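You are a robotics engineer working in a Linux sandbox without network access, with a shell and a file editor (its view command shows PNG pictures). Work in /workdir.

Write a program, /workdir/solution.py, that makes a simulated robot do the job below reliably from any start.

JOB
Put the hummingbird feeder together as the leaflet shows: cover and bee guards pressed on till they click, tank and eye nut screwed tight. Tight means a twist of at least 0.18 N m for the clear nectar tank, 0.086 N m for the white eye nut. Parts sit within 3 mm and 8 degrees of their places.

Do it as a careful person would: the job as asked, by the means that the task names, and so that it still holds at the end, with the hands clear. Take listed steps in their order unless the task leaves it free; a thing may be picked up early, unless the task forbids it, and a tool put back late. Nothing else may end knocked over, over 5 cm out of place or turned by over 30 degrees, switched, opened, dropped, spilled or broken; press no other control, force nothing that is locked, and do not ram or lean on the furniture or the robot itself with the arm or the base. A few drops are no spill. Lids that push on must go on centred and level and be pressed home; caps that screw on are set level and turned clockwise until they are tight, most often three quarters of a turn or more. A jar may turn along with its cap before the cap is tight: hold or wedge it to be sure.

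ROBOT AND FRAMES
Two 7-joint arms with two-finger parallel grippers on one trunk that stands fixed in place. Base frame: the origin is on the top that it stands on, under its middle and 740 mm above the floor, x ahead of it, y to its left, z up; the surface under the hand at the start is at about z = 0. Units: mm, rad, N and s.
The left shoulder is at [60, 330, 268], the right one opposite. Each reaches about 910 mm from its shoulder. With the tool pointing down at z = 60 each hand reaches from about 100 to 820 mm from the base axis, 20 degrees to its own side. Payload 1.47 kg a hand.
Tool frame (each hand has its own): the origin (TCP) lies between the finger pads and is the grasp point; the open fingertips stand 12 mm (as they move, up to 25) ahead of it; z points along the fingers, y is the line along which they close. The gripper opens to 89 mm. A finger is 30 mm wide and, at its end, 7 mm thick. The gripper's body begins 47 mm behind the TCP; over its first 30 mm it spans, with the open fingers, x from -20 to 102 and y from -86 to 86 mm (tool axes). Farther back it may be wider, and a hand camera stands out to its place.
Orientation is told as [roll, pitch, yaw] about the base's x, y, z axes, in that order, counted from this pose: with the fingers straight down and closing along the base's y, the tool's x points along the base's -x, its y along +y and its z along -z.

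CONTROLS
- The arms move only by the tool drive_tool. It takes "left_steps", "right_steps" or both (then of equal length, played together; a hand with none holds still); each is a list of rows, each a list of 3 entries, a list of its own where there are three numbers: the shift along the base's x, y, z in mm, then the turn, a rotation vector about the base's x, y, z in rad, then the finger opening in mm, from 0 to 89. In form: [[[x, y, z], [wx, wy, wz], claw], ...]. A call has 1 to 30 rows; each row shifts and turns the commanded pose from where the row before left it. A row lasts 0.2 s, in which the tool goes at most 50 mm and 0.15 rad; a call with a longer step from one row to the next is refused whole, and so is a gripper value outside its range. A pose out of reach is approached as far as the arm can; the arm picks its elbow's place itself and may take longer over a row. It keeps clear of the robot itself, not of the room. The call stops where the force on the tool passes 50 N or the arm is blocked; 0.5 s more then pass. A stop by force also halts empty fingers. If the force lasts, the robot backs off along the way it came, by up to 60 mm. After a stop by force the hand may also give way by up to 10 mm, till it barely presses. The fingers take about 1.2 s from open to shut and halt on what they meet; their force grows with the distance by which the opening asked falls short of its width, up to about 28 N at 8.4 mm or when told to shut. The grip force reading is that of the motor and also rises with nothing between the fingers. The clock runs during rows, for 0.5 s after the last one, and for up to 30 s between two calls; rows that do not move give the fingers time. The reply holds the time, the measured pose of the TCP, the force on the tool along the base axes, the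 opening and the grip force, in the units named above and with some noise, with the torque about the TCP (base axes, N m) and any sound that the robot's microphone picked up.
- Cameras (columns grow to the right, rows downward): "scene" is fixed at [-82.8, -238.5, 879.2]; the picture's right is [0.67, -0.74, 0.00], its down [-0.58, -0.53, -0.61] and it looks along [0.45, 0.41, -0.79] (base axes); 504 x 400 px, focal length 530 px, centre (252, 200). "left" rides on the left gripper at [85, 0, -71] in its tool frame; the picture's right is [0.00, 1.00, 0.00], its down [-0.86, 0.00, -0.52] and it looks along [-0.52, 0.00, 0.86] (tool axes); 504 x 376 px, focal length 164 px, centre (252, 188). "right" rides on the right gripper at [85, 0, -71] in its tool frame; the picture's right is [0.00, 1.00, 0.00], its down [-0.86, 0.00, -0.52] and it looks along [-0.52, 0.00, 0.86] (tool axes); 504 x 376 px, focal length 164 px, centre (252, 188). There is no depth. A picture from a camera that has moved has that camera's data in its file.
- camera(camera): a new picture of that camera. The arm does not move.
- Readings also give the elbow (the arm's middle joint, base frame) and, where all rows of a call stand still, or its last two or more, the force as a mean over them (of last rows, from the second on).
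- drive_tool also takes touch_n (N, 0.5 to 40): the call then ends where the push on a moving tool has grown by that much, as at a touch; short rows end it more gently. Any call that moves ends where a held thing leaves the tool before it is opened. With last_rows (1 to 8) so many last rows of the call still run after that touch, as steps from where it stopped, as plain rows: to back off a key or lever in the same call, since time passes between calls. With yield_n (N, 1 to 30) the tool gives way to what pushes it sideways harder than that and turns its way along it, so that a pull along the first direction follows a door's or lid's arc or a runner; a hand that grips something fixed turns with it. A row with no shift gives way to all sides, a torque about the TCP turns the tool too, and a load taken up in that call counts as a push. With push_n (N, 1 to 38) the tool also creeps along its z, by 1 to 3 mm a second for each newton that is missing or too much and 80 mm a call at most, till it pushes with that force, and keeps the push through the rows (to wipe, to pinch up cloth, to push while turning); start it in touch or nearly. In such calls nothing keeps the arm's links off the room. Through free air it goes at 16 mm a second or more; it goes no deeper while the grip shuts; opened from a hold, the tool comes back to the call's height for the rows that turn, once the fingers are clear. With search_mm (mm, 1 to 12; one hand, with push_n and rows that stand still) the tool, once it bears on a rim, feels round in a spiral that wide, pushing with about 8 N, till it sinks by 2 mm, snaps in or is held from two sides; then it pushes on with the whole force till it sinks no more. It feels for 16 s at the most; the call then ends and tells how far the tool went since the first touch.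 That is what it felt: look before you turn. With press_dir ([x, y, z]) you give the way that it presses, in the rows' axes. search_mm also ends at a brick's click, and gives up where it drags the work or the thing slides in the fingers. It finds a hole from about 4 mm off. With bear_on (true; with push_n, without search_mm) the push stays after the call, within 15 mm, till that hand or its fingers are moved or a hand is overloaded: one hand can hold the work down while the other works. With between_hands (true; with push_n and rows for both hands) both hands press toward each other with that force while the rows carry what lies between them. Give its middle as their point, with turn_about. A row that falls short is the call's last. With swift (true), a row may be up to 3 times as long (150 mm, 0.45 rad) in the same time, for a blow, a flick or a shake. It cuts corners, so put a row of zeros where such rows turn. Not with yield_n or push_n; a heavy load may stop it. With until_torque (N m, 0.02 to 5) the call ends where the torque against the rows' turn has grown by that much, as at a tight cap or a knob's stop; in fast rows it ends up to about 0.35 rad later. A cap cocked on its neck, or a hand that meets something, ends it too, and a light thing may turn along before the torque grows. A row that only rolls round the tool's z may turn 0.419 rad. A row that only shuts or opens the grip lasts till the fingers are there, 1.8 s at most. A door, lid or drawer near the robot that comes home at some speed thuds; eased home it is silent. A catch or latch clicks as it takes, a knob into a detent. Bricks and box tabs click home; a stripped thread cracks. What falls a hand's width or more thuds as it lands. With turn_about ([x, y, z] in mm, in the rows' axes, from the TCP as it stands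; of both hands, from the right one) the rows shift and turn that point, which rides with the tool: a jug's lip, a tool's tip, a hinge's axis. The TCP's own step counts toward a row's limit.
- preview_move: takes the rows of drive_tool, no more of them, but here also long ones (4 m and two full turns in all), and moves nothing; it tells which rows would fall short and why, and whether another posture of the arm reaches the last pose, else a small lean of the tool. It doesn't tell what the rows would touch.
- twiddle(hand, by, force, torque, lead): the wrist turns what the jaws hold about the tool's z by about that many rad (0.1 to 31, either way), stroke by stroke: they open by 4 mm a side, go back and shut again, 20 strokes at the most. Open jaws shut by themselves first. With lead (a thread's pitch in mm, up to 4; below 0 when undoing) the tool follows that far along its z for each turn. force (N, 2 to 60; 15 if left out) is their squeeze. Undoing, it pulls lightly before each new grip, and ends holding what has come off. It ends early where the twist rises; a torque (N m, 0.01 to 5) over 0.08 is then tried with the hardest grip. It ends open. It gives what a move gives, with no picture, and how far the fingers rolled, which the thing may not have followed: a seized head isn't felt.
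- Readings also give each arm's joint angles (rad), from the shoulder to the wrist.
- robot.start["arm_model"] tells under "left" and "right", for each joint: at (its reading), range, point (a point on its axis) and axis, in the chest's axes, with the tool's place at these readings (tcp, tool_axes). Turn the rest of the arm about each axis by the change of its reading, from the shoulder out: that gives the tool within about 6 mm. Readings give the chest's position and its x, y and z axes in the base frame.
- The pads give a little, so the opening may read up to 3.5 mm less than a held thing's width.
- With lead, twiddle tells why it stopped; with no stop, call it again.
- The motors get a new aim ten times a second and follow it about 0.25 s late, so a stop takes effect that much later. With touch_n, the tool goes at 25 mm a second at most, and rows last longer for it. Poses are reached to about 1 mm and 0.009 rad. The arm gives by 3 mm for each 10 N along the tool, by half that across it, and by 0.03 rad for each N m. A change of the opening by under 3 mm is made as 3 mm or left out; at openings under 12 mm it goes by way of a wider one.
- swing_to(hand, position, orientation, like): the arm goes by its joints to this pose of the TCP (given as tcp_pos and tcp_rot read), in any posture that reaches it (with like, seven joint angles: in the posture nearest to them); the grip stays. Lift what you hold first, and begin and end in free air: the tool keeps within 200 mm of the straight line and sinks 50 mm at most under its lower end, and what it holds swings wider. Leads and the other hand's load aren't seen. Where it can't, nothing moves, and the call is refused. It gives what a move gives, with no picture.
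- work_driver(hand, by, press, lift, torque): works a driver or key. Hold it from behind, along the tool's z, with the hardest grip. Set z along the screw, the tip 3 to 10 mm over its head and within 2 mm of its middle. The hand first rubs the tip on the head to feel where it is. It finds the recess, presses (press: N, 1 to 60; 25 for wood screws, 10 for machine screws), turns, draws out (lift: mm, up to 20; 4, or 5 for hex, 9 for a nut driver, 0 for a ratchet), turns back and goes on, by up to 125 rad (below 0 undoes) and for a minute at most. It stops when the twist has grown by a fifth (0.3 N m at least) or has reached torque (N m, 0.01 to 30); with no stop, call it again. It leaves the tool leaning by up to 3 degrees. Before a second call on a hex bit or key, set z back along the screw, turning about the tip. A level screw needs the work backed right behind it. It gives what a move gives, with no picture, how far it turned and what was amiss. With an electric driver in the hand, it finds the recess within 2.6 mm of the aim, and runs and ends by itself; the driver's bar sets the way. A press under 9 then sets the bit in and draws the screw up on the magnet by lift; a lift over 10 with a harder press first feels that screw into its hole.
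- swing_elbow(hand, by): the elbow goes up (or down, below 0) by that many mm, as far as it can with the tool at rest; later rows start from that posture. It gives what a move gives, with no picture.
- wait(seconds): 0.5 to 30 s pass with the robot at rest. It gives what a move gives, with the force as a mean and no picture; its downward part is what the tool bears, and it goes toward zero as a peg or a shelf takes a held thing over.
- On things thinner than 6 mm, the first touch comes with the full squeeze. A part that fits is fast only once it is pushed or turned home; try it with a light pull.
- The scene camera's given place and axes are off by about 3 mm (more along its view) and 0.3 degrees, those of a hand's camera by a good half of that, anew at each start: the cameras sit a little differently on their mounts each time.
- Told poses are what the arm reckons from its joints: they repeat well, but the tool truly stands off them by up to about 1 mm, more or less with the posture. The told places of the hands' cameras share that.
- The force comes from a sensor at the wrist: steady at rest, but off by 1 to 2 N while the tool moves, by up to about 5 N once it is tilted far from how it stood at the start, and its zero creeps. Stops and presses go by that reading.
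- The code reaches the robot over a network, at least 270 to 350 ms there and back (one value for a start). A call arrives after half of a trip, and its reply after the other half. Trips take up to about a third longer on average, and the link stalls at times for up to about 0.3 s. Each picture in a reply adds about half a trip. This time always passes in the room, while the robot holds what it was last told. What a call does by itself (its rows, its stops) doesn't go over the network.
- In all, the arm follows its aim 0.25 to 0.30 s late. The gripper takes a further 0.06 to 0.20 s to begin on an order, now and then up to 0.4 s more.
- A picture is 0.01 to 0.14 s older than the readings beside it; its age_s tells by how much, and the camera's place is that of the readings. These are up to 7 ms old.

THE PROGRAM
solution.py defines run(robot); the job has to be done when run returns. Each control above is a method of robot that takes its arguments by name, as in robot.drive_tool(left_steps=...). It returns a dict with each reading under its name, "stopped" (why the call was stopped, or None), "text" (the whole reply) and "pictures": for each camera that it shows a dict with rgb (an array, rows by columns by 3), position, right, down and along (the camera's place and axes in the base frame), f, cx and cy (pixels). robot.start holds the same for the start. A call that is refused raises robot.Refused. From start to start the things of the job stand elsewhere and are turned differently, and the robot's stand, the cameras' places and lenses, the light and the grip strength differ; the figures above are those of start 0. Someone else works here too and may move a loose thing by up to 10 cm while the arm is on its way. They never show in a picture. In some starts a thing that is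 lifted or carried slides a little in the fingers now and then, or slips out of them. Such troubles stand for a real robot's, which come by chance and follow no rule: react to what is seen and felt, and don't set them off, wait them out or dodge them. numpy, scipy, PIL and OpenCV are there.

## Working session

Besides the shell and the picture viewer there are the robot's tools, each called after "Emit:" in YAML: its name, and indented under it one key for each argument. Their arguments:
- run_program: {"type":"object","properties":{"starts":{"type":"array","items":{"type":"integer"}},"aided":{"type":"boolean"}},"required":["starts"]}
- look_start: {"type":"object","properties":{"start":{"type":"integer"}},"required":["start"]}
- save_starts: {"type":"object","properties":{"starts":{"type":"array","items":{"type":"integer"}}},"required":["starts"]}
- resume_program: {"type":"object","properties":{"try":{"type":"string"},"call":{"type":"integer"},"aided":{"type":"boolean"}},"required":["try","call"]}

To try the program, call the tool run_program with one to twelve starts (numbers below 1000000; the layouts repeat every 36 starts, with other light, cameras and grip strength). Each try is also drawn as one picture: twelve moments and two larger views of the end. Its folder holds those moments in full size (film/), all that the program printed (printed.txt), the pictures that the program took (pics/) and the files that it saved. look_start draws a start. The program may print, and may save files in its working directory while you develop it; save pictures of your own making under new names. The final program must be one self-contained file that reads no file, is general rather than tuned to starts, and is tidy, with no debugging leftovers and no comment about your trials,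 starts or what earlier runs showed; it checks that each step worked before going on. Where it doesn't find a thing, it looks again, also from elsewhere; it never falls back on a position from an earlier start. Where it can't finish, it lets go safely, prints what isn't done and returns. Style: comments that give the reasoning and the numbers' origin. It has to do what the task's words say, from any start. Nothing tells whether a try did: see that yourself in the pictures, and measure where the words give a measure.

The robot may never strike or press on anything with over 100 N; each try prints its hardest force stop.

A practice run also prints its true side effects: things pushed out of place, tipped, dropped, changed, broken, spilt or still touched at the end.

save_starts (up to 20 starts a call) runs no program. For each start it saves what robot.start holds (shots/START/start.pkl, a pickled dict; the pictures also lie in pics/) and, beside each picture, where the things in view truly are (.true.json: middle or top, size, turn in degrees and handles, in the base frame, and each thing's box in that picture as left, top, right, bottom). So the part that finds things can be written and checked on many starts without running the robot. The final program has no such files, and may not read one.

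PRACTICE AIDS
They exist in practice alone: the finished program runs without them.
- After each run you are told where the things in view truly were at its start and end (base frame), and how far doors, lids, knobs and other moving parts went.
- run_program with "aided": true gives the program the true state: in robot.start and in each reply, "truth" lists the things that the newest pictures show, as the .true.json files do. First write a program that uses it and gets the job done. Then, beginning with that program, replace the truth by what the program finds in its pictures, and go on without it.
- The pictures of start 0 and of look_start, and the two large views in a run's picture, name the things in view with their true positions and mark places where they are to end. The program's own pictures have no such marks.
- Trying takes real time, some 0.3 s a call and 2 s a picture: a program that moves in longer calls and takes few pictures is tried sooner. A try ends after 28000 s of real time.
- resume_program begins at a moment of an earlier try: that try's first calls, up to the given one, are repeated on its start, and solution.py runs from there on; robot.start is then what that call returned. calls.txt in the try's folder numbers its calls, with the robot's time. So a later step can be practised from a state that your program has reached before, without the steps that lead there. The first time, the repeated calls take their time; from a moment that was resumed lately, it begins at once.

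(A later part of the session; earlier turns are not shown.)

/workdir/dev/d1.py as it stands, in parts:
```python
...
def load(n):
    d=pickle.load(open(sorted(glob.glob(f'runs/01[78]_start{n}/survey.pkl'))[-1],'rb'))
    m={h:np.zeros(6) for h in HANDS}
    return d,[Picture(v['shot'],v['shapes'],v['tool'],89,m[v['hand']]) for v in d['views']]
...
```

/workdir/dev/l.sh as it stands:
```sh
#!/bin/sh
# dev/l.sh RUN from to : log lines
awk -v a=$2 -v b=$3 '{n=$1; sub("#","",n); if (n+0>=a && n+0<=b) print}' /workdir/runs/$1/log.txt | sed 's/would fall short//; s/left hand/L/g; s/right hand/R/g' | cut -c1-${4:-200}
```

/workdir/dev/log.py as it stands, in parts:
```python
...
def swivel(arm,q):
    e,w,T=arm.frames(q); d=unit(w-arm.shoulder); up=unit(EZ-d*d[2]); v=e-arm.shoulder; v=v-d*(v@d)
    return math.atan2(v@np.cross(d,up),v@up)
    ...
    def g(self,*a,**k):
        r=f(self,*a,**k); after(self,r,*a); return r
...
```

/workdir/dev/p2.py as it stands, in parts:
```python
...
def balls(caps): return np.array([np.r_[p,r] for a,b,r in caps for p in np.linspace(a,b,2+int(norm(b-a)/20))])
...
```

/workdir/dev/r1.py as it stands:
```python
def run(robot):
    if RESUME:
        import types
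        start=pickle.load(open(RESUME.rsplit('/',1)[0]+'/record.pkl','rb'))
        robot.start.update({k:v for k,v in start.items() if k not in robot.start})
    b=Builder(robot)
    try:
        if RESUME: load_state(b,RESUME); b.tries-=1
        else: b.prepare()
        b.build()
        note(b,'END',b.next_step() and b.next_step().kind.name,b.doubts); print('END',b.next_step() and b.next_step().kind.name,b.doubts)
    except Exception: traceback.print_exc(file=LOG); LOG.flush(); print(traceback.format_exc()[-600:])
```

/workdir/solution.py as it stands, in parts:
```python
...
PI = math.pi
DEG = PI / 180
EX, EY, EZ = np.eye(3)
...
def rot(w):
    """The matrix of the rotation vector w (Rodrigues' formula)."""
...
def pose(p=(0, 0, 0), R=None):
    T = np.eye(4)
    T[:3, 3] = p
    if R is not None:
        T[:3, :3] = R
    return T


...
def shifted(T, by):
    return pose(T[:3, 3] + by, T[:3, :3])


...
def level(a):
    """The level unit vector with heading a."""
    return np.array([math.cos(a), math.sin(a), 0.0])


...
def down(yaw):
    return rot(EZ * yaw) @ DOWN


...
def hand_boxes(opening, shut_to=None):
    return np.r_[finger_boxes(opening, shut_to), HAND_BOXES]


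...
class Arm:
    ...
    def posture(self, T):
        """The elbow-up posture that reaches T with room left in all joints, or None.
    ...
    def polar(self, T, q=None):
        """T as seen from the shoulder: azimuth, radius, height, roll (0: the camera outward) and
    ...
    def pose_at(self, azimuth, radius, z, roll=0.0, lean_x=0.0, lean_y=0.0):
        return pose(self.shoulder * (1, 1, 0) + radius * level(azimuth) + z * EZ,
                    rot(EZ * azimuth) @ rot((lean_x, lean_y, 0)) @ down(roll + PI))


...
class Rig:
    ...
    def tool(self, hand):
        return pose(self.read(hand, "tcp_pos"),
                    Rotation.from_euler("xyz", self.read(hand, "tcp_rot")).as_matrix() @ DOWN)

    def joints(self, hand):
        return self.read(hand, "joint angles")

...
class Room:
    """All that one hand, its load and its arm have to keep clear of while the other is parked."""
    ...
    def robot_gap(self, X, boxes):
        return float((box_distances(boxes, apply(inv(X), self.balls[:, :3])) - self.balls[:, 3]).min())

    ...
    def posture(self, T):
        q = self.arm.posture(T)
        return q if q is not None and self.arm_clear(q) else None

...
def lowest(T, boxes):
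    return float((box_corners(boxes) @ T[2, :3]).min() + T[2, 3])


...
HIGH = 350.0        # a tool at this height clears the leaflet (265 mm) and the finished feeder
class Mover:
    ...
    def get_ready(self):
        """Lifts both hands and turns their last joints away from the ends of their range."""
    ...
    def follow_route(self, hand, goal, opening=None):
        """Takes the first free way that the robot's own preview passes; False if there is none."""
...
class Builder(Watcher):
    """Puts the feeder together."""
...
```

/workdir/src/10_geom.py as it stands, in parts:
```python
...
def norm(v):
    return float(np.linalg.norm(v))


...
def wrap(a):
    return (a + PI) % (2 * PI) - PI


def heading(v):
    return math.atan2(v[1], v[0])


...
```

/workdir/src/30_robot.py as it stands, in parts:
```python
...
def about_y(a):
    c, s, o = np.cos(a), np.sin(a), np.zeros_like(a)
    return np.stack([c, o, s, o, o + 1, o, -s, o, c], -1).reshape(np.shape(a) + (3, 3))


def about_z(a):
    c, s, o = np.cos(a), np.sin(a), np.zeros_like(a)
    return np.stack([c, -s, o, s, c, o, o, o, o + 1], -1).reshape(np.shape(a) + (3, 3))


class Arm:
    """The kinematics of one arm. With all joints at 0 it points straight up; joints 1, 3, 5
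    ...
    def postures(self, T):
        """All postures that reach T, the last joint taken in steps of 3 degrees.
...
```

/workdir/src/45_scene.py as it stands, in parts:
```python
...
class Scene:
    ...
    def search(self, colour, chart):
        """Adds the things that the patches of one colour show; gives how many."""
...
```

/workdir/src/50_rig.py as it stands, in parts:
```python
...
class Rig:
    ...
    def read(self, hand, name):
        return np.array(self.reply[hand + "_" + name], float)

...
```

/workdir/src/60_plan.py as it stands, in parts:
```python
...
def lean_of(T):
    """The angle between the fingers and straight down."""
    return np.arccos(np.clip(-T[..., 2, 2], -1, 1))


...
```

```bash
cd /workdir && grep -E "guard|TROUB" runs/028_start7/notes.txt | grep -vE "press|held|touch|seated" | sed -n '1,4p;14,42p' | cut -c1-150; dev/l.sh 028_start14 636 654 170 | grep -v "pre [lr] $"| grep -v " cam "
```

```text
#252 320s TROUBLE the grip on the flower failed
#341 434s ===== bee guard try 1
#341 438s plan bee guard [320.2  -0.5   7.3] yaw 167.2 tilt 89.9 right Spot cost 3.71 w 16.0 lean 0>58 to [278. 116.   4.]
#346 444s inspect bee guard True [320.4  -0.1   3.3] yaw 152.8 tilt 89.3 (0.83, 0.85, 2) 19
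#379 544s plan bee guard [ 259.8 -110.1    0.3] yaw -4.9 tilt 0.2 right Seat cost 0.86 w 16.0 lean 0>0 to [410. -54.  39.]
#404 586s ===== bee guard try 1
#404 588s plan bee guard [ 153.1 -274.8    8.1] yaw 68.6 tilt 90.0 right Spot cost 5.25 w 16.0 lean 52>8 to [302. 123.   4.]
#414 600s inspect bee guard True [ 156.4 -273.6   -0.7] yaw 3.0 tilt 0.4 (0.85, 0.95, 2) 19
#414 602s plan bee guard [ 156.4 -273.6   -0.7] yaw 3.0 tilt 0.4 left Spot cost 3.87 w 16.0 lean 22>22 to [260. -60.   0.]
#424 631s inspect bee guard True [ 154.8 -272.5    2.7] yaw 17.6 tilt 0.3 (0.76, 1.0, 2) 19
#424 632s plan bee guard [ 154.8 -272.5    2.7] yaw 17.6 tilt 0.3 left Seat cost 3.45 w 16.0 lean 15>15 to [459. -98.  39.]
#439 655s plan bee guard [ 154.8 -272.5    2.7] yaw 17.6 tilt 0.3 left Seat cost 3.15 w 16.0 lean 15>15 to [459. -98.  39.]
#440 657s TROUBLE the left hand can't get at the bee guard
#440 657s ===== bee guard try 2
#440 658s plan bee guard [ 154.8 -272.5    2.7] yaw 17.6 tilt 0.3 left Seat cost 3.93 w 16.0 lean 23>22 to [457.  -6.  39.]
#446 670s inspect bee guard True [ 155.7 -273.3   -0.1] yaw 18.5 tilt 0.2 (0.75, 0.98, 2) 19
#446 671s plan bee guard [ 155.7 -273.3   -0.1] yaw 18.5 tilt 0.2 left Seat cost 4.31 w 16.0 lean 23>22 to [457.  -6.  39.]
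#447 674s TROUBLE the left hand can't get at the bee guard
#447 674s ===== bee guard try 3
#447 675s plan bee guard [ 155.7 -273.3   -0.1] yaw 18.5 tilt 0.2 left Spot cost 3.54 w 16.0 lean 30>30 to [260. -60.   0.]
#467 701s inspect bee guard True [ 156.1 -274.    -0.6] yaw 23.4 tilt 0.2 (0.76, 0.99, 2) 19
#467 703s plan bee guard [ 156.1 -274.    -0.6] yaw 23.4 tilt 0.2 left Spot cost 3.53 w 16.0 lean 30>30 to [260. -60.   0.]
#491 741s ===== bee guard try 4
#491 741s plan bee guard [259.4 -60.   -0.7] yaw -59.9 tilt 0.3 left Seat cost 0.85 w 16.0 lean 0>0 to [459. -98.  39.]
#496 746s inspect bee guard True [259.1 -59.5  -0. ] yaw -59.4 tilt 0.6 (0.86, 1.0, 2) 19
#496 747s plan bee guard [259.1 -59.5  -0. ] yaw -59.4 tilt 0.6 left Seat cost 0.86 w 16.0 lean 1>0 to [459. -98.  39.]
#523 782s ===== bee guard try 1
#523 782s plan bee guard [320.4  -0.1   3.3] yaw 152.8 tilt 89.3 None
#532 794s plan bee guard [320.4  -0.1   3.3] yaw 152.8 tilt 89.3 None
#532 794s TROUBLE there is no way to take the bee guard
#532 794s ===== bee guard try 2
#532 794s plan bee guard [320.4  -0.1   3.3] yaw 152.8 tilt 89.3 None
#536 798s plan bee guard [320.4  -0.1   3.3] yaw 152.8 tilt 89.3 None
#636 1000s feeder rain hat [ 433.6 -223.6  136.6] yaw -167.2 tilt 0.4 0.88
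#636 1000s seated rain hat [-0.32 -0.02  0.49] 0.16 0.91 0.82
#636 1000s ===== ant moat try 1
#636 1001s plan ant moat [131.5 123.2  19.9] yaw 124.6 tilt 81.6 right Spot cost 2.36 w 46.0 lean 1>58 to [417.  77.   8.]
638 dri r 22  p [193.0, 161.5, 100.4] r [0.   0.   1.97] F [-1.2, 0.8, -1.5] Tz 0.0 op 88.7 sw 10 q7 2.637 
640 dri r 3  p [125.7, 131.9, 101.4] r [ 0.   -0.    1.97] F [-0.9, 0.2, -1.5] Tz 0.0 op 88.7 sw 6 q7 2.721 
#641 1009s inspect ant moat True [119.8 136.5   0.5] yaw -0.0 tilt 0.3 (0.8, 0.89, 2) 20
#641 1009s plan ant moat [119.8 136.5   0.5] yaw -0.0 tilt 0.3 right Seat cost 0.05 w 46.0 lean 0>0 to [ 434. -224.  166.]
642 dri r 1  p [125.8, 132.2, 101.2] r [0.   0.   1.97] F [-0.7, 0.2, -1.4] Tz -0.01 op 57.6 sw 7 q7 2.719 
644 dri r 13  p [120.0, 135.9, 49.7] r [-0.01  0.   -2.62] F [-1.0, 0.7, -1.6] Tz 0.01 op 57.6 sw 15 q7 1.232 
646 dri r 5 {'touch_n': 5} p [119.6, 136.3, 31.4] r [ 0.    0.   -2.62] F [-1.0, 0.8, -1.8] Tz 0.0 op 57.6 sw 16 q7 1.271 
647 dri r 1  p [119.7, 136.2, 31.5] r [ 0.    0.   -2.62] F [-0.8, 0.8, -1.8] Tz -0.01 op 0.0 sw 16 q7 1.271 
648 dri r 1  p [119.7, 136.2, 31.4] r [ 0.    0.   -2.62] F [-0.9, 0.8, -1.8] Tz 0.01 op 57.6 sw 16 q7 1.271 
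649 dri r 1  p [119.8, 136.7, 49.1] r [-0.01 -0.01 -2.62] F [-1.4, 0.6, -1.6] Tz 0.0 op 57.6 sw 15 q7 1.222 
#649 1018s TROUBLE the grip on the ant moat failed
#649 1018s ===== ant moat try 2
#649 1019s plan ant moat [119.8 136.5   0.5] yaw -0.0 tilt 0.3 right Seat cost 0.10 w 46.0 lean 0>0 to [ 434. -224.  166.]
651 dri r 27  p [189.3, 166.8, 77.7] r [0.01 0.   1.98] F [-0.9, 0.4, -1.4] Tz 0.0 op 88.7 sw -25 q7 2.072 
653 dri r 3  p [120.0, 136.2, 77.0] r [-0.    0.    1.98] F [-0.6, 0.5, -1.5] Tz 0.0 op 88.7 sw -20 q7 2.239 
#654 1028s inspect ant moat False [119.8 136.5   0.5] yaw -0.0 tilt 0.3 (0.8, 0.89, 2) 20
#654 1029s plan ant moat [ 33.5 102.7  -0.2] yaw 3.3 tilt 0.5 right Seat cost 0.81 w 46.0 lean 8>8 to [ 434. -224.  166.]
#654 1029s TROUBLE the R can't get a view
#654 1029s ===== ant moat try 3
#654 1029s plan ant moat [ 33.5 102.7  -0.2] yaw 3.3 tilt 0.5 right Seat cost 0.81 w 46.0 lean 8>8 to [ 434. -224.  166.]
#654 1030s TROUBLE the R can't get a view
#654 1030s ===== ant moat try 4
#654 1030s plan ant moat [ 33.5 102.7  -0.2] yaw 3.3 tilt 0.5 right Seat cost 0.81 w 46.0 lean 8>8 to [ 434. -224.  166.]
#654 1031s TROUBLE the R can't get a view
#654 1031s ===== ant moat try 5
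#654 1031s plan ant moat [ 33.5 102.7  -0.2] yaw 3.3 tilt 0.5 right Seat cost 0.81 w 46.0 lean 8>8 to [ 434. -224.  166.]
#654 1032s TROUBLE the R can't get a view
#654 1032s ===== ant moat try 6
#654 1032s plan ant moat [ 33.5 102.7  -0.2] yaw 3.3 tilt 0.5 right Seat cost 0.81 w 46.0 lean 8>8 to [ 434. -224.  166.]
#654 1032s TROUBLE the R can't get a view
#654 1032s ===== ant moat try 7
#654 1033s plan ant moat [ 33.5 102.7  -0.2] yaw 3.3 tilt 0.5 right Seat cost 0.81 w 46.0 lean 8>8 to [ 434. -224.  166.]
#654 1033s TROUBLE the R can't get a view
#654 1033s ===== ant moat try 8
#654 1034s plan ant moat [ 33.5 102.7  -0.2] yaw 3.3 tilt 0.5 right Seat cost 0.81 w 46.0 lean 8>8 to [ 434. -224.  166.]
#654 1034s TROUBLE the R can't get a view
#654 1035s END ant moat []
```

```bash
cd /workdir
cat > dev/x_self.py <<'E'
import pickle,time
def run(robot):
    b=Builder(robot); rig=b.rig; b.get_ready()
    arm=rig.arms['left']; R=rig.arms['right']
    b.follow_route('right',R.pose_at(-60*DEG,400,HIGH)); b.follow_route('left',arm.pose_at(-30*DEG,380,300))
    rng=np.random.default_rng(0); out=[]; t0=time.time()
    room=Room(rig,'left',[],None); room.balls[:,3]-=0
    a=arm.polar(rig.tool('left'),rig.joints('left'))
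    while len(out)<1500 and time.time()-t0<1100:
        what=rng.choice(['own','own','mast','mast','other','other'])
        c={'own':arm.shoulder,'mast':np.array([-15.,0,0]),'other':R.shoulder}[what]*(1,1,0)
        ang=rng.uniform(-110,110)*DEG if what=='own' else rng.uniform(-20,110)*DEG
        d=level(ang); z=rng.choice([30,30,45,70,110,160,220,300])
        lean=rng.choice([0,rng.uniform(0,30),rng.uniform(0,58)])*DEG; la=ang+PI+rng.normal()*1.0
        Rm=rot(np.cross(-EZ,level(la))*lean)@down(rng.uniform(-PI,PI))
        T0=pose(c+d*(300 if what=='own' else 230)+z*EZ,Rm); n=22; stepmm=11 if what=='own' else 9
        q=arm.posture(T0)
        if q is None or lowest(T0,hand_boxes(28))<0 or room.robot_gap(T0,hand_boxes(28))<25: continue
        e=arm.polar(T0,q); up=e.copy(); up[2]=max(z,200)
        poses=[arm.pose_at(*v) for v in np.linspace(a,up,6)[1:]]+[T0]
        ray=[shifted(T0,-d*stepmm*(k+1)) for k in range(n)]
        op=float(rng.choice([28,89])); rig.asked['left']=op
        rows=rig.rows('left',poses+ray,np.inf,np.inf)
        try: text=robot.preview_move(left_steps=rows)['text']
        except robot.Refused as ex: text='REFUSED '+str(ex)
        out.append((what,op,np.array(poses+ray),text))
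    pickle.dump((out,rig.joints('right'),{k:v for k,v in robot.start.items() if k!='pictures'}),open('self.pkl','wb')); print(len(out),time.time()-t0)
E
cat src/*.py dev/x_self.py > solution.py
```

```text
(no output)
```

Emit:
run_program:
  starts: [0]
  aided: true

```text
start 0: the program ran to its end; ended at 438 s after 1508 calls; force stops 0; side effects: none; picture: runs/029_start0/film.png
truly, at the start (base frame, mm): feeder basin middle [456.0, 264.0, 12.0], turned -98.0 degrees; green perch middle [55.0, 174.0, 8.0], turned -32.0 degrees; white feeder flower middle [473.0, 60.0, 6.0], turned 11.0 degrees; green perch middle [206.0, 243.0, 8.0], turned 144.0 degrees; white feeder flower middle [557.0, -33.0, 6.0], turned 31.0 degrees; green perch middle [362.0, 53.0, 8.0], turned -136.0 degrees; white feeder flower middle [427.0, -98.0, 6.0], turned 12.0 degrees; green perch middle [352.0, 195.0, 8.0], turned 27.0 degrees; white feeder flower middle [362.0, -103.0, 6.0], turned -8.0 degrees; red rain hat middle [375.0, 494.0, 15.0], turned -174.0 degrees; green ant moat middle [497.0, 514.0, 11.0], turned 164.0 degrees; feeder cover middle [178.0, 534.0, 16.0], turned 60.0 degrees; yellow bee guard middle [503.0, -26.0, 8.0], turned -118.0 degrees; yellow bee guard middle [423.0, -26.0, 8.0], turned 19.0 degrees; yellow bee guard middle [319.0, -52.0, 8.0], turned 162.0 degrees; yellow bee guard middle [457.0, -160.0, 8.0], turned 108.0 degrees
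truly, at the end (base frame, mm): feeder basin middle [456.0, 264.0, 12.0], turned -98.0 degrees; green perch middle [55.0, 174.0, 8.0], turned -32.0 degrees; white feeder flower middle [473.0, 60.0, 6.0], turned 11.0 degrees; green perch middle [206.0, 243.0, 8.0], turned 144.0 degrees; white feeder flower middle [557.0, -33.0, 6.0], turned 31.0 degrees; green perch middle [362.0, 53.0, 8.0], turned -136.0 degrees; white feeder flower middle [427.0, -98.0, 6.0], turned 12.0 degrees; green perch middle [352.0, 195.0, 8.0], turned 27.0 degrees; white feeder flower middle [362.0, -103.0, 6.0], turned -8.0 degrees; red rain hat middle [375.0, 494.0, 15.0], turned -174.0 degrees; green ant moat middle [497.0, 514.0, 11.0], turned 164.0 degrees; feeder cover middle [178.0, 534.0, 16.0], turned 60.0 degrees; yellow bee guard middle [503.0, -26.0, 8.0], turned -118.0 degrees; yellow bee guard middle [423.0, -26.0, 8.0], turned 19.0 degrees; yellow bee guard middle [319.0, -52.0, 8.0], turned 162.0 degrees; yellow bee guard middle [457.0, -160.0, 8.0], turned 108.0 degrees
1500 965.7745094299316
```

```bash
cd /workdir && cat > dev/self1.py <<'E'
import pickle,re,glob,collections,sys
for f in sorted(glob.glob('/workdir/src/*.py')): exec(open(f).read())
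np.set_printoptions(precision=1,suppress=True,linewidth=170)
out,qr,start=pickle.load(open('/workdir/runs/029_start0/self.pkl','rb'))
arm=Arm(start,'left'); R=Arm(start,'right')
D=[]
for what,op,P,text in out:
    m=re.search(r'\(row (\d+): ([^;]*);',text)
    D.append((what,op,P,int(m[1])-1 if m else None,m[2] if m else text[:30]))
E
python3 - <<'E'
exec(open('/workdir/dev/self1.py').read())
print(collections.Counter((w,why[:60],'early' if k is not None and k<6 else '') for w,op,P,k,why in D))
# boundary distance for upright tools
for what in ('own','mast','other'):
    c={'own':arm.shoulder,'mast':np.array([-15.,0,0]),'other':R.shoulder}[what][:2]
    rows=[]
    for w,op,P,k,why in D:
        if w==what and k and k>6 and 'meet' in why and lean_of(P[k])<.01:
            T=P[k]; d=c-T[:2,3]; a=wrap(heading(d)-heading(T[:3,0]))/DEG
            rows.append((T[2,3],abs(a),norm(d),op))
    rows=np.array(rows); print(what)
    for z in sorted(set(rows[:,0].round())):
        r=rows[rows[:,0].round()==z]; r=r[np.argsort(r[:,1])]
        print(' z',z,' '.join(f"{a:.0f}:{d:.0f}{'o' if op>50 else ''}" for _,a,d,op in r[::max(1,len(r)//12)]))
E
```

```text
Counter({(np.str_('own'), "the arm would meet the robot's body", ''): 509, (np.str_('other'), 'the arm would meet the other arm', ''): 329, (np.str_('mast'), "the arm would meet the robot's body", ''): 307, (np.str_('other'), "the arm would meet the robot's body", ''): 90, (np.str_('own'), 'joint 4 at its end (1 is at the shoulder)', ''): 84, (np.str_('mast'), 'every row is in reach', ''): 78, (np.str_('own'), 'joint 2, 4 at its end (1 is at the shoulder)', ''): 48, (np.str_('own'), 'joint 4, 7 at its end (1 is at the shoulder)', ''): 17, (np.str_('other'), 'the arm would meet the other arm', 'early'): 12, (np.str_('mast'), "the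 arm would meet the robot's body", 'early'): 10, (np.str_('other'), 'the arm is stretched', 'early'): 10, (np.str_('own'), 'every row is in reach', ''): 2, (np.str_('other'), 'joint 1 at its end (1 is at the shoulder)', 'early'): 2, (np.str_('own'), 'joint 2, 4, 7 at its end (1 is at the shoulder)', ''): 1, (np.str_('other'), 'joint 1, 7 at its end (1 is at the shoulder)', 'early'): 1})
own
 z 30.0 1:201 3:190 6:201 15:201o 20:201o 35:201o 52:190 64:179 75:190 112:179o 133:179o 165:179o 175:179o
 z 45.0 1:201o 11:179 38:190 47:179o 62:179o 68:179 71:179o 80:179 99:179 102:179o 131:179 143:179o 169:179
 z 70.0 2:168o 5:190o 6:179 9:168 12:190o 17:157o 28:157
 z 110.0 0:168o 2:168 4:168 4:168 25:157 26:157o 28:146o 30:157 36:135 66:135o 72:135o 80:146o 86:146o 108:135 113:135o 114:135o
 z 160.0 6:157 31:135o 43:113o 56:113o 58:124o 62:124 75:146 81:146o 101:135o 113:124o 125:113 142:124 158:124o
 z 220.0 5:157o 15:157 35:135o 57:124o 68:124o 73:135o 85:157o 91:146 103:146 128:113o 145:102 153:113o 162:102o 175:102
 z 300.0 6:69 8:69o 18:80 26:80o 35:80 50:113o 69:113o 85:113o 89:124 98:113o 112:124 118:113o 134:91o 145:91 170:58o 176:58
mast
 z 30.0 7:131o 28:104o 55:104o 58:113 64:113 68:113o 83:122 91:122o 93:122o 99:122o 107:113o 116:113 123:113 130:104o 136:104o 162:77o
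 z 45.0 7:131 9:131 18:104 21:86o 31:86o 37:95o 49:104 54:113o 60:113 64:113 80:122 82:122 96:122o 101:122o 144:95 145:95 172:77
 z 70.0 0:122o 4:122o 13:113o 27:59 33:59 35:68 37:68o 55:86o 80:104 88:104 96:104o 128:86o 137:77 140:68 151:68 176:68
 z 110.0 44:59 73:86o 95:95 102:86o 120:86o 139:50 152:59o 158:59 159:59 161:59o 165:59
 z 160.0 11:95o 16:86o 25:68 42:41 43:50o 50:50 92:77o 99:86o 106:68 128:50 132:41o 142:32o 148:32 152:32 156:50 165:50o 176:50
 z 220.0 1:86 4:86 12:86o 15:86o 29:68 81:59 89:68o 95:59 96:68o 100:68 118:50 124:41 128:41 140:32 143:32o 177:32o
 z 300.0 14:32o 23:59o 40:86 66:32 72:41 79:50 83:41 88:32 94:32o 104:32 116:32o 120:68 176:32o
other
 z 30.0 0:176o 43:167 47:131o 65:176 87:158 92:167 102:167 126:167 145:167o 155:131o 162:158o 174:149
 z 45.0 9:176o 10:176o 21:167o 51:176o 68:149 85:149o 88:167o 88:167 104:149o 123:131o 124:158 153:176o 154:140 171:149
 z 70.0 21:167 27:158 53:176o 56:131o 58:140 67:140 68:167o 74:176 76:167 76:176 83:167o 83:149 85:149o 85:167o 90:158o 102:176 108:158 114:158o 120:149 143:122o 161:140 167:140o 170:131o
 z 110.0 31:131o 43:167o 50:176 53:158o 58:131 58:167 62:167 63:131 83:176 112:176 115:167o 116:158o 143:167 162:176 166:167 174:113 175:149o 178:113
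 z 160.0 46:185 55:176 57:185 58:194o 61:185o 78:176o 100:140 106:194o 108:131o 114:185o 118:185 119:149o 121:194 128:140o 133:176o 139:149 141:176o 144:167 166:194o 166:185 173:149o
 z 220.0 39:185o 41:212 45:185o 51:194o 59:167 61:185 72:167 77:212o 91:158 93:185o 99:176o 105:203o 108:167o 109:194 122:167 124:140o 138:185 144:176 151:194o 161:185o 162:149 165:185o 173:194
 z 300.0 57:194o 62:194 65:203o 78:203o 79:212 79:212o 79:140o 91:212o 109:212o 115:176 124:194 129:176 130:140 130:185o 146:185 153:185o 165:176 172:122o 175:113 175:167o 176:176 179:158o
```

```bash
cd /workdir && cat > dev/self2.py <<'E'
exec(open('/workdir/dev/self1.py').read())
from scipy.optimize import least_squares
def near_q(T):
    q,e,w=arm.postures(T)
    if not len(q): return None
    s=arm.swivel(e,w)+(np.abs(q[:,2])>PI/2)*2+(np.abs(q[:,4])>1.6)*2
    return q[s.argmin()] if s.min()<.5 else None
S=[]   # (pose,q,label,what): label 0 boundary, 1 free
for w,op,P,k,why in D:
    if k is not None and k<7: continue
    if 'meet' in why:
        T=shifted(P[k],(P[k-1]-P[k])[:3,3]/2); S.append((T,near_q(T),0,w,why[-4:]))
        if k>9: S.append((P[k-3],near_q(P[k-3]),1,w,''))
    else:
        kk=len(P)-1 if k is None else k-1
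        for j in (kk,kk-4):
            if j>5: S.append((P[j],near_q(P[j]),1,w,''))
S=[s for s in S if s[1] is not None]
def fr(arm,q):
    q=np.asarray(q,float)*arm.signs
    R1=about_z(q[0]); R2=R1@about_y(q[1]); R3=R2@about_z(q[2]); R4=R3@about_y(q[3]); R6=R4@about_z(q[4])@about_y(q[5])
    e=arm.shoulder+R3@arm.UPPER; w=e+R4@arm.FORE
    return pose(arm.shoulder,R1),pose(arm.shoulder,R3),pose(e,R4),pose(w,R6)
pickle.dump((np.array([s[0] for s in S]),np.array([fr(arm,s[1]) for s in S]),np.array([s[2] for s in S]),np.array([s[3] for s in S]),np.array([s[4] for s in S]),np.array(fr(R,qr)),np.array([s[1] for s in S])),open('/tmp/self2.pkl','wb'))
print(len(S))
E
python3 dev/self2.py; cat > dev/self3.py <<'E'
import pickle,numpy as np,sys
from scipy.optimize import least_squares
np.set_printoptions(precision=0,suppress=True,linewidth=170)
T,F,lab,what,why,FR,Q=pickle.load(open('/tmp/self2.pkl','rb'))
ap=lambda X,p:X[...,:3,:3]@np.asarray(p,float)+X[...,:3,3]
def seg(p,a,b):
    d=b-a; t=np.clip(((p-a)*d).sum(-1)/((d*d).sum(-1)+1e-9),0,1); return np.linalg.norm(p-a-t[...,None]*d,axis=-1)
P0=dict(tip=[0,0,30],fing=[45,-45,30],body=[0,-110,50],cam=[85,-80,25],body2=[-170,45],fl=[-240,50],wr=[-20,0,55],f1=[-77,260,50],f2=[-77,150,50],f3=[-40,50,55],
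        col=[0,30,200,70],sh=[0,0,80],up=[0,200,60],m1=[-10,0,0,60],m2=[-60,0,150,-110,750,35],oth=[15],mm=[0])
keys=list(P0); x0=np.concatenate([P0[k] for k in keys]).astype(float)
def un(x):
    o={};i=0
    for k in keys: o[k]=x[i:i+len(P0[k])]; i+=len(P0[k])
    return o
def gaps(x):
    p=un(x); B=[]
    B.append(('tip',ap(T,(p['tip'][0],0,p['tip'][1])),p['tip'][2]))
    for s in (1,-1): B.append(('fing',ap(T,(0,s*p['fing'][0],p['fing'][1])),p['fing'][2]))
    for n in('body','cam'): B.append((n,ap(T,(p[n][0],0,p[n][1])),p[n][2]))
    for n in('body2','fl'): B.append((n,ap(T,(0,0,p[n][0])),p[n][1]))
    B.append(('wr',ap(F[:,3],(p['wr'][0],0,p['wr'][1])),p['wr'][2]))
    for n in('f1','f2','f3'): B.append((n,ap(F[:,2],(p[n][0],0,p[n][1])),p[n][2]))
    C=[]
    for tag,f,y,m in(('',F,330,0),('o',FR[None],-330,p['oth'][0])):
        C.append((tag+'col',np.array([60+p['col'][0],y,p['col'][1]]),np.array([60,y,p['col'][2]]),p['col'][3]+m))
        s=ap(f[:,0],(p['sh'][0],0,p['sh'][1])); C.append((tag+'sh',s,s,p['sh'][2]+m))
        C.append((tag+'up',ap(f[:,1],(0,0,p['up'][0])),ap(f[:,1],(0,0,p['up'][1])),p['up'][2]+m))
    a=np.array([p['m1'][0],0,p['m1'][1]]); b=np.array([p['m1'][0]+p['m1'][2],0,p['m1'][1]+60]); C.append(('m1',a,b,p['m1'][3]))
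    C.append(('m2',np.array([p['m2'][0],0,p['m2'][2]]),np.array([p['m2'][3],0,p['m2'][4]]),p['m2'][5]))
    G=[];N=[]
    for n,c,r in B:
        for m,a,b,rr in C:
            if m=='up' and n in('f2','f3','f1'): continue
            G.append(seg(c,a,b)-r-rr); N.append(n+'-'+m)
    return np.array(G),N
def res(x,soft=2):
    G=gaps(x)[0]; m=G.min(0); g=m-soft*np.log(np.exp(-(G-m)/soft).sum(0))
    return np.r_[np.where(lab==0,g,np.minimum(g,0)),(x-x0)*.03]
x=x0
for soft in(6,2,.5): x=least_squares(res,x,args=(soft,),loss='soft_l1',f_scale=5,max_nfev=30).x
print(un(x)); G,N=gaps(x); g=G.min(0)
import collections
for w in('own','mast','other'):
    k=(what==w)&(lab==0); print(w,np.percentile(g[k],[1,5,25,50,75,95,99]),'free',np.percentile(g[(what==w)&(lab==1)],[0,1,5]),collections.Counter(N[i] for i in G.argmin(0)[k]).most_common(7))
E
time python3 dev/self3.py
```

```text
2612
{'tip': array([-20.,  52., -18.]), 'fing': array([46., -9., 42.]), 'body': array([-25., -84.,  52.]), 'cam': array([ 90., -64.,  32.]), 'body2': array([-149.,   84.]), 'fl': array([-206.,   79.]), 'wr': array([ -5.,   5., -13.]), 'f1': array([ 50., 293., -39.]), 'f2': array([ 47.,  54., 115.]), 'f3': array([-40.,  51.,  55.]), 'col': array([ 20.,  17., 164.,  43.]), 'sh': array([-40., -23.,  86.]), 'up': array([133., 150., 102.]), 'm1': array([-14., -26.,  16.,  25.]), 'm2': array([   3.,    0.,   81., -179.,  736.,   -0.]), 'oth': array([8.]), 'mm': array([0.])}
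own [-15. -10.  -3.   0.   3.  10.  15.] free [-25.  -2.  -0.] [('f2-sh', 141), ('fing-col', 91), ('fing-sh', 74), ('f1-sh', 33), ('cam-sh', 28), ('cam-col', 19), ('body-sh', 5)]
mast [-9. -6. -3.  0.  3.  8. 11.] free [-7. -2.  2.] [('fing-m1', 117), ('fing-m2', 110), ('cam-m2', 37), ('body-m2', 29), ('body2-m2', 10), ('f1-sh', 1), ('f2-sh', 1)]
other [-34. -21.  -7.   0.   9.  25.  36.] free [-36. -12.   0.] [('fing-ocol', 74), ('body2-osh', 74), ('body2-oup', 72), ('fl-osh', 58), ('fing-osh', 35), ('fl-oup', 30), ('cam-ocol', 22)]
real	1m1.932s
user	1m5.198s
sys	0m4.363s
```

```bash
cd /workdir && cat > dev/self4.py <<'E'
import pickle,numpy as np,sys,collections
np.set_printoptions(precision=0,suppress=True,linewidth=170)
T,F,lab,what,why,FR,Q=pickle.load(open('/tmp/self2.pkl','rb')); n=len(T)
MIR=float(sys.argv[1])
def stat(p): X=np.tile(np.eye(4),(n,1,1)); X[:,:3,3]=p; return X
mirror=np.diag([1,MIR,1,1.])
FRAME=dict(tool=T,l6=F[:,3],l4=F[:,2],foot=stat((60,330,0)),l1=F[:,0],l3=F[:,1],mast=stat((0,0,0)),ofoot=stat((60,-330,0))@mirror,ol1=np.tile(FR[0]@mirror,(n,1,1)),ol3=np.tile(FR[1]@mirror,(n,1,1)))
S=dict(tool=[(0,45,-5,25),(0,-45,-5,25),(0,45,-50,30),(0,-45,-50,30),(0,0,-100,50),(88,0,-75,22),(-40,0,-105,25),(0,0,-160,45),(0,0,-230,45)],
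 l6=[(0,0,0,50),(-40,40,0,40),(-40,-40,0,40)],l4=[(-77,0,170,45),(-77,40,260,45),(-77,-40,260,45),(-77,40,340,40),(-77,-40,340,40)],
 foot=[(0,0,0,70),(0,0,70,60),(0,0,140,60),(-70,0,35,40)],l1=[(0,0,-60,60),(0,0,0,60),(0,60,0,55),(0,-60,0,55)],l3=[(0,50,80,55),(0,-50,80,55),(0,0,160,60)],
 mast=[(-5,0,0,55),(-15,0,50,50),(-25,0,100,40),(-45,0,170,30),(-55,0,240,30),(-65,0,310,30),(-75,0,380,30),(-85,0,450,30),(-95,0,520,30)])
S={k:np.array(v,float) for k,v in S.items()}; S0={k:v.copy() for k,v in S.items()}; S['m']=np.array([[0,0,0,10.]]); S0['m']=S['m'].copy()
MOV=['tool','l6','l4']; STA=['foot','l1','l3','mast','ofoot','ol1','ol3']
def world(k):
    s=S[k[1:] if k[0]=='o' else k]; X=FRAME[k]
    return np.einsum('nij,kj->nki',X[:,:3,:3],s[:,:3])+X[:,None,:3,3], s[:,3]+(S['m'][0,3] if k[0]=='o' else 0)
m={k:0*v for k,v in S.items()}; v2={k:0*v for k,v in S.items()}
for it in range(900):
    A=[world(k) for k in MOV]; B=[world(k) for k in STA]
    a=np.concatenate([x[0] for x in A],1).astype('f'); ra=np.concatenate([x[1] for x in A]); b=np.concatenate([x[0] for x in B],1).astype('f'); rb=np.concatenate([x[1] for x in B])
    d=np.sqrt(np.maximum((a*a).sum(2)[:,:,None]+(b*b).sum(2)[:,None]-2*a@b.transpose(0,2,1),1)); G=d-ra[:,None]-rb
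    na=[k for k in MOV for _ in S[k]]; nb=[k for k in STA for _ in S[k.lstrip('o')]]
    G[:,np.array(na)=='l4',nb.index('l3'):nb.index('mast')]=999
    soft=max(.7,6*(1-it/600)); g=G.min((1,2)); W=np.exp(-(G-g[:,None,None])/soft); W/=W.sum((1,2),keepdims=True)
    e=np.where(lab==0,g,np.minimum(g,0)); e=e/np.sqrt(25+e*e); W=(W*e[:,None,None]).astype('f'); Wd=W/d
    ga=Wd.sum(2)[...,None]*a-Wd@b; gb=Wd.sum(1)[...,None]*b-Wd.transpose(0,2,1)@a
    gr={k:.02*(S[k]-S0[k]) for k in S}
    for names,gg,gw in((MOV,ga,W.sum((0,2))),(STA,gb,W.sum((0,1)))):
        i=0
        for k in names:
            kk=k.lstrip('o'); c=len(S[kk]); gr[kk][:,:3]+=np.einsum('nij,nki->kj',FRAME[k][:,:3,:3],gg[:,i:i+c]); gr[kk][:,3]-=gw[i:i+c]
            if k[0]=='o': gr['m'][0,3]-=gw[i:i+c].sum()
            i+=c
    for k in S:
        m[k]=.9*m[k]+.1*gr[k]; v2[k]=.99*v2[k]+.01*gr[k]**2; S[k]-=(1-it/1000)*.7*m[k]/(np.sqrt(v2[k]/(1-.99**(it+1)))+1e-6); S[k][:,3]=np.maximum(S[k][:,3],0)
for k in S: print(k,S[k].round().astype(int).tolist())
ij=G.reshape(n,-1).argmin(1); ia=[f'{k}{i}' for k in MOV for i in range(len(S[k]))]; ib=[f'{k}.{i}' for k in STA for i in range(len(S[k.lstrip("o")]))]
for w in('own','mast','other'):
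    k=(what==w)&(lab==0); print(w,np.percentile(g[k],[1,5,25,50,75,95,99]),'free',np.percentile(g[(what==w)&(lab==1)],[0,1,5]))
print(collections.Counter(ia[x//len(ib)] for x in ij[lab==0]).most_common()); print(collections.Counter(ib[x%len(ib)] for x in ij[lab==0]).most_common())
pickle.dump(S,open(f'/tmp/S{MIR}.pkl','wb'))
E
(OMP_NUM_THREADS=1 python3 dev/self4.py 1 > /tmp/a1 &  OMP_NUM_THREADS=1 python3 dev/self4.py -1 > /tmp/a2; wait); cat /tmp/a1; echo; grep -E "^(own|mast|other|m) " /tmp/a2
```

```text
tool [[0, 42, -3, 24], [-1, -45, -3, 22], [1, 70, -62, 17], [-1, -74, -66, 15], [-3, 3, -116, 51], [92, 0, -83, 21], [-27, 4, -90, 36], [0, 4, -172, 45], [0, 1, -228, 38]]
l6 [[15, 19, 5, 52], [-40, 40, 0, 40], [-35, -28, -29, 20]]
l4 [[-77, 0, 170, 45], [-83, 38, 258, 38], [-75, -26, 256, 28], [-78, 40, 341, 39], [-83, -19, 349, 18]]
foot [[1, -3, 1, 72], [13, 0, 68, 65], [7, 1, 140, 59], [-70, 0, 35, 40]]
l1 [[1, -5, -74, 64], [21, 4, -1, 47], [-7, 83, 3, 53], [-2, -48, -6, 41]]
l3 [[-30, 52, 86, 68], [-12, -40, 93, 35], [-11, 5, 161, 72]]
mast [[3, 2, 27, 44], [-18, 1, 45, 41], [-7, -1, 87, 30], [-19, 0, 165, 16], [-38, -1, 225, 18], [-54, -3, 284, 22], [-68, 0, 373, 15], [-84, 1, 450, 31], [-95, 0, 520, 30]]
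m [[0, 0, 0, 1]]
own [-12.  -8.  -3.   0.   3.   8.  12.] free [-8. -1.  3.]
mast [-8. -5. -2. -0.  2.  6.  9.] free [-4. -2.  3.]
other [-9. -6. -2. -0.  2.  7. 10.] free [ 6.  9. 12.]
[('tool0', 254), ('tool1', 232), ('tool5', 152), ('tool2', 106), ('tool3', 104), ('tool6', 98), ('tool8', 52), ('tool7', 49), ('tool4', 30), ('l60', 24), ('l62', 13), ('l44', 4), ('l42', 1)]
[('ol1.2', 240), ('l1.1', 206), ('mast.0', 111), ('l1.0', 77), ('ol3.0', 64), ('mast.2', 63), ('ofoot.1', 56), ('foot.1', 52), ('mast.5', 40), ('mast.3', 40), ('mast.4', 37), ('ofoot.2', 35), ('foot.2', 34), ('ol1.0', 16), ('l1.2', 15), ('mast.6', 12), ('l1.3', 12), ('ol1.1', 3), ('foot.0', 2), ('mast.7', 1), ('mast.1', 1), ('l3.1', 1), ('ol3.2', 1)]

mast [[-7, -3, 1, 55], [4, 2, 28, 43], [-8, -1, 86, 31], [-20, -1, 165, 18], [-38, -2, 224, 19], [-54, -3, 284, 22], [-68, 0, 373, 15], [-85, 0, 450, 30], [-95, 0, 520, 30]]
m [[0, 0, 0, 3]]
own [-11.  -8.  -3.   0.   3.   8.  13.] free [-17.  -0.   2.]
mast [-7. -5. -2.  0.  2.  6.  9.] free [-5. -2.  3.]
other [-9. -7. -2. -0.  2.  7. 10.] free [ 5.  8. 13.]
```

```bash
cd /workdir && wc -l src/* && cat mk.sh
```

```text
   194 src/10_geom.py
   192 src/20_parts.py
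   186 src/30_robot.py
   347 src/40_vision.py
   238 src/45_scene.py
   101 src/50_rig.py
   360 src/60_plan.py
   142 src/70_move.py
   185 src/75_look.py
   529 src/80_job.py
  2474 total
#!/bin/sh
# ./mk.sh [runs/NNN_startS/state_CALL.pkl]
cd /workdir && (cat src/*.py dev/log.py; if [ -n "$1" ]; then echo "RESUME='/workdir/$1'"; else echo "RESUME=None"; fi; cat dev/r1.py) > solution.py && python3 -m py_compile solution.py
```

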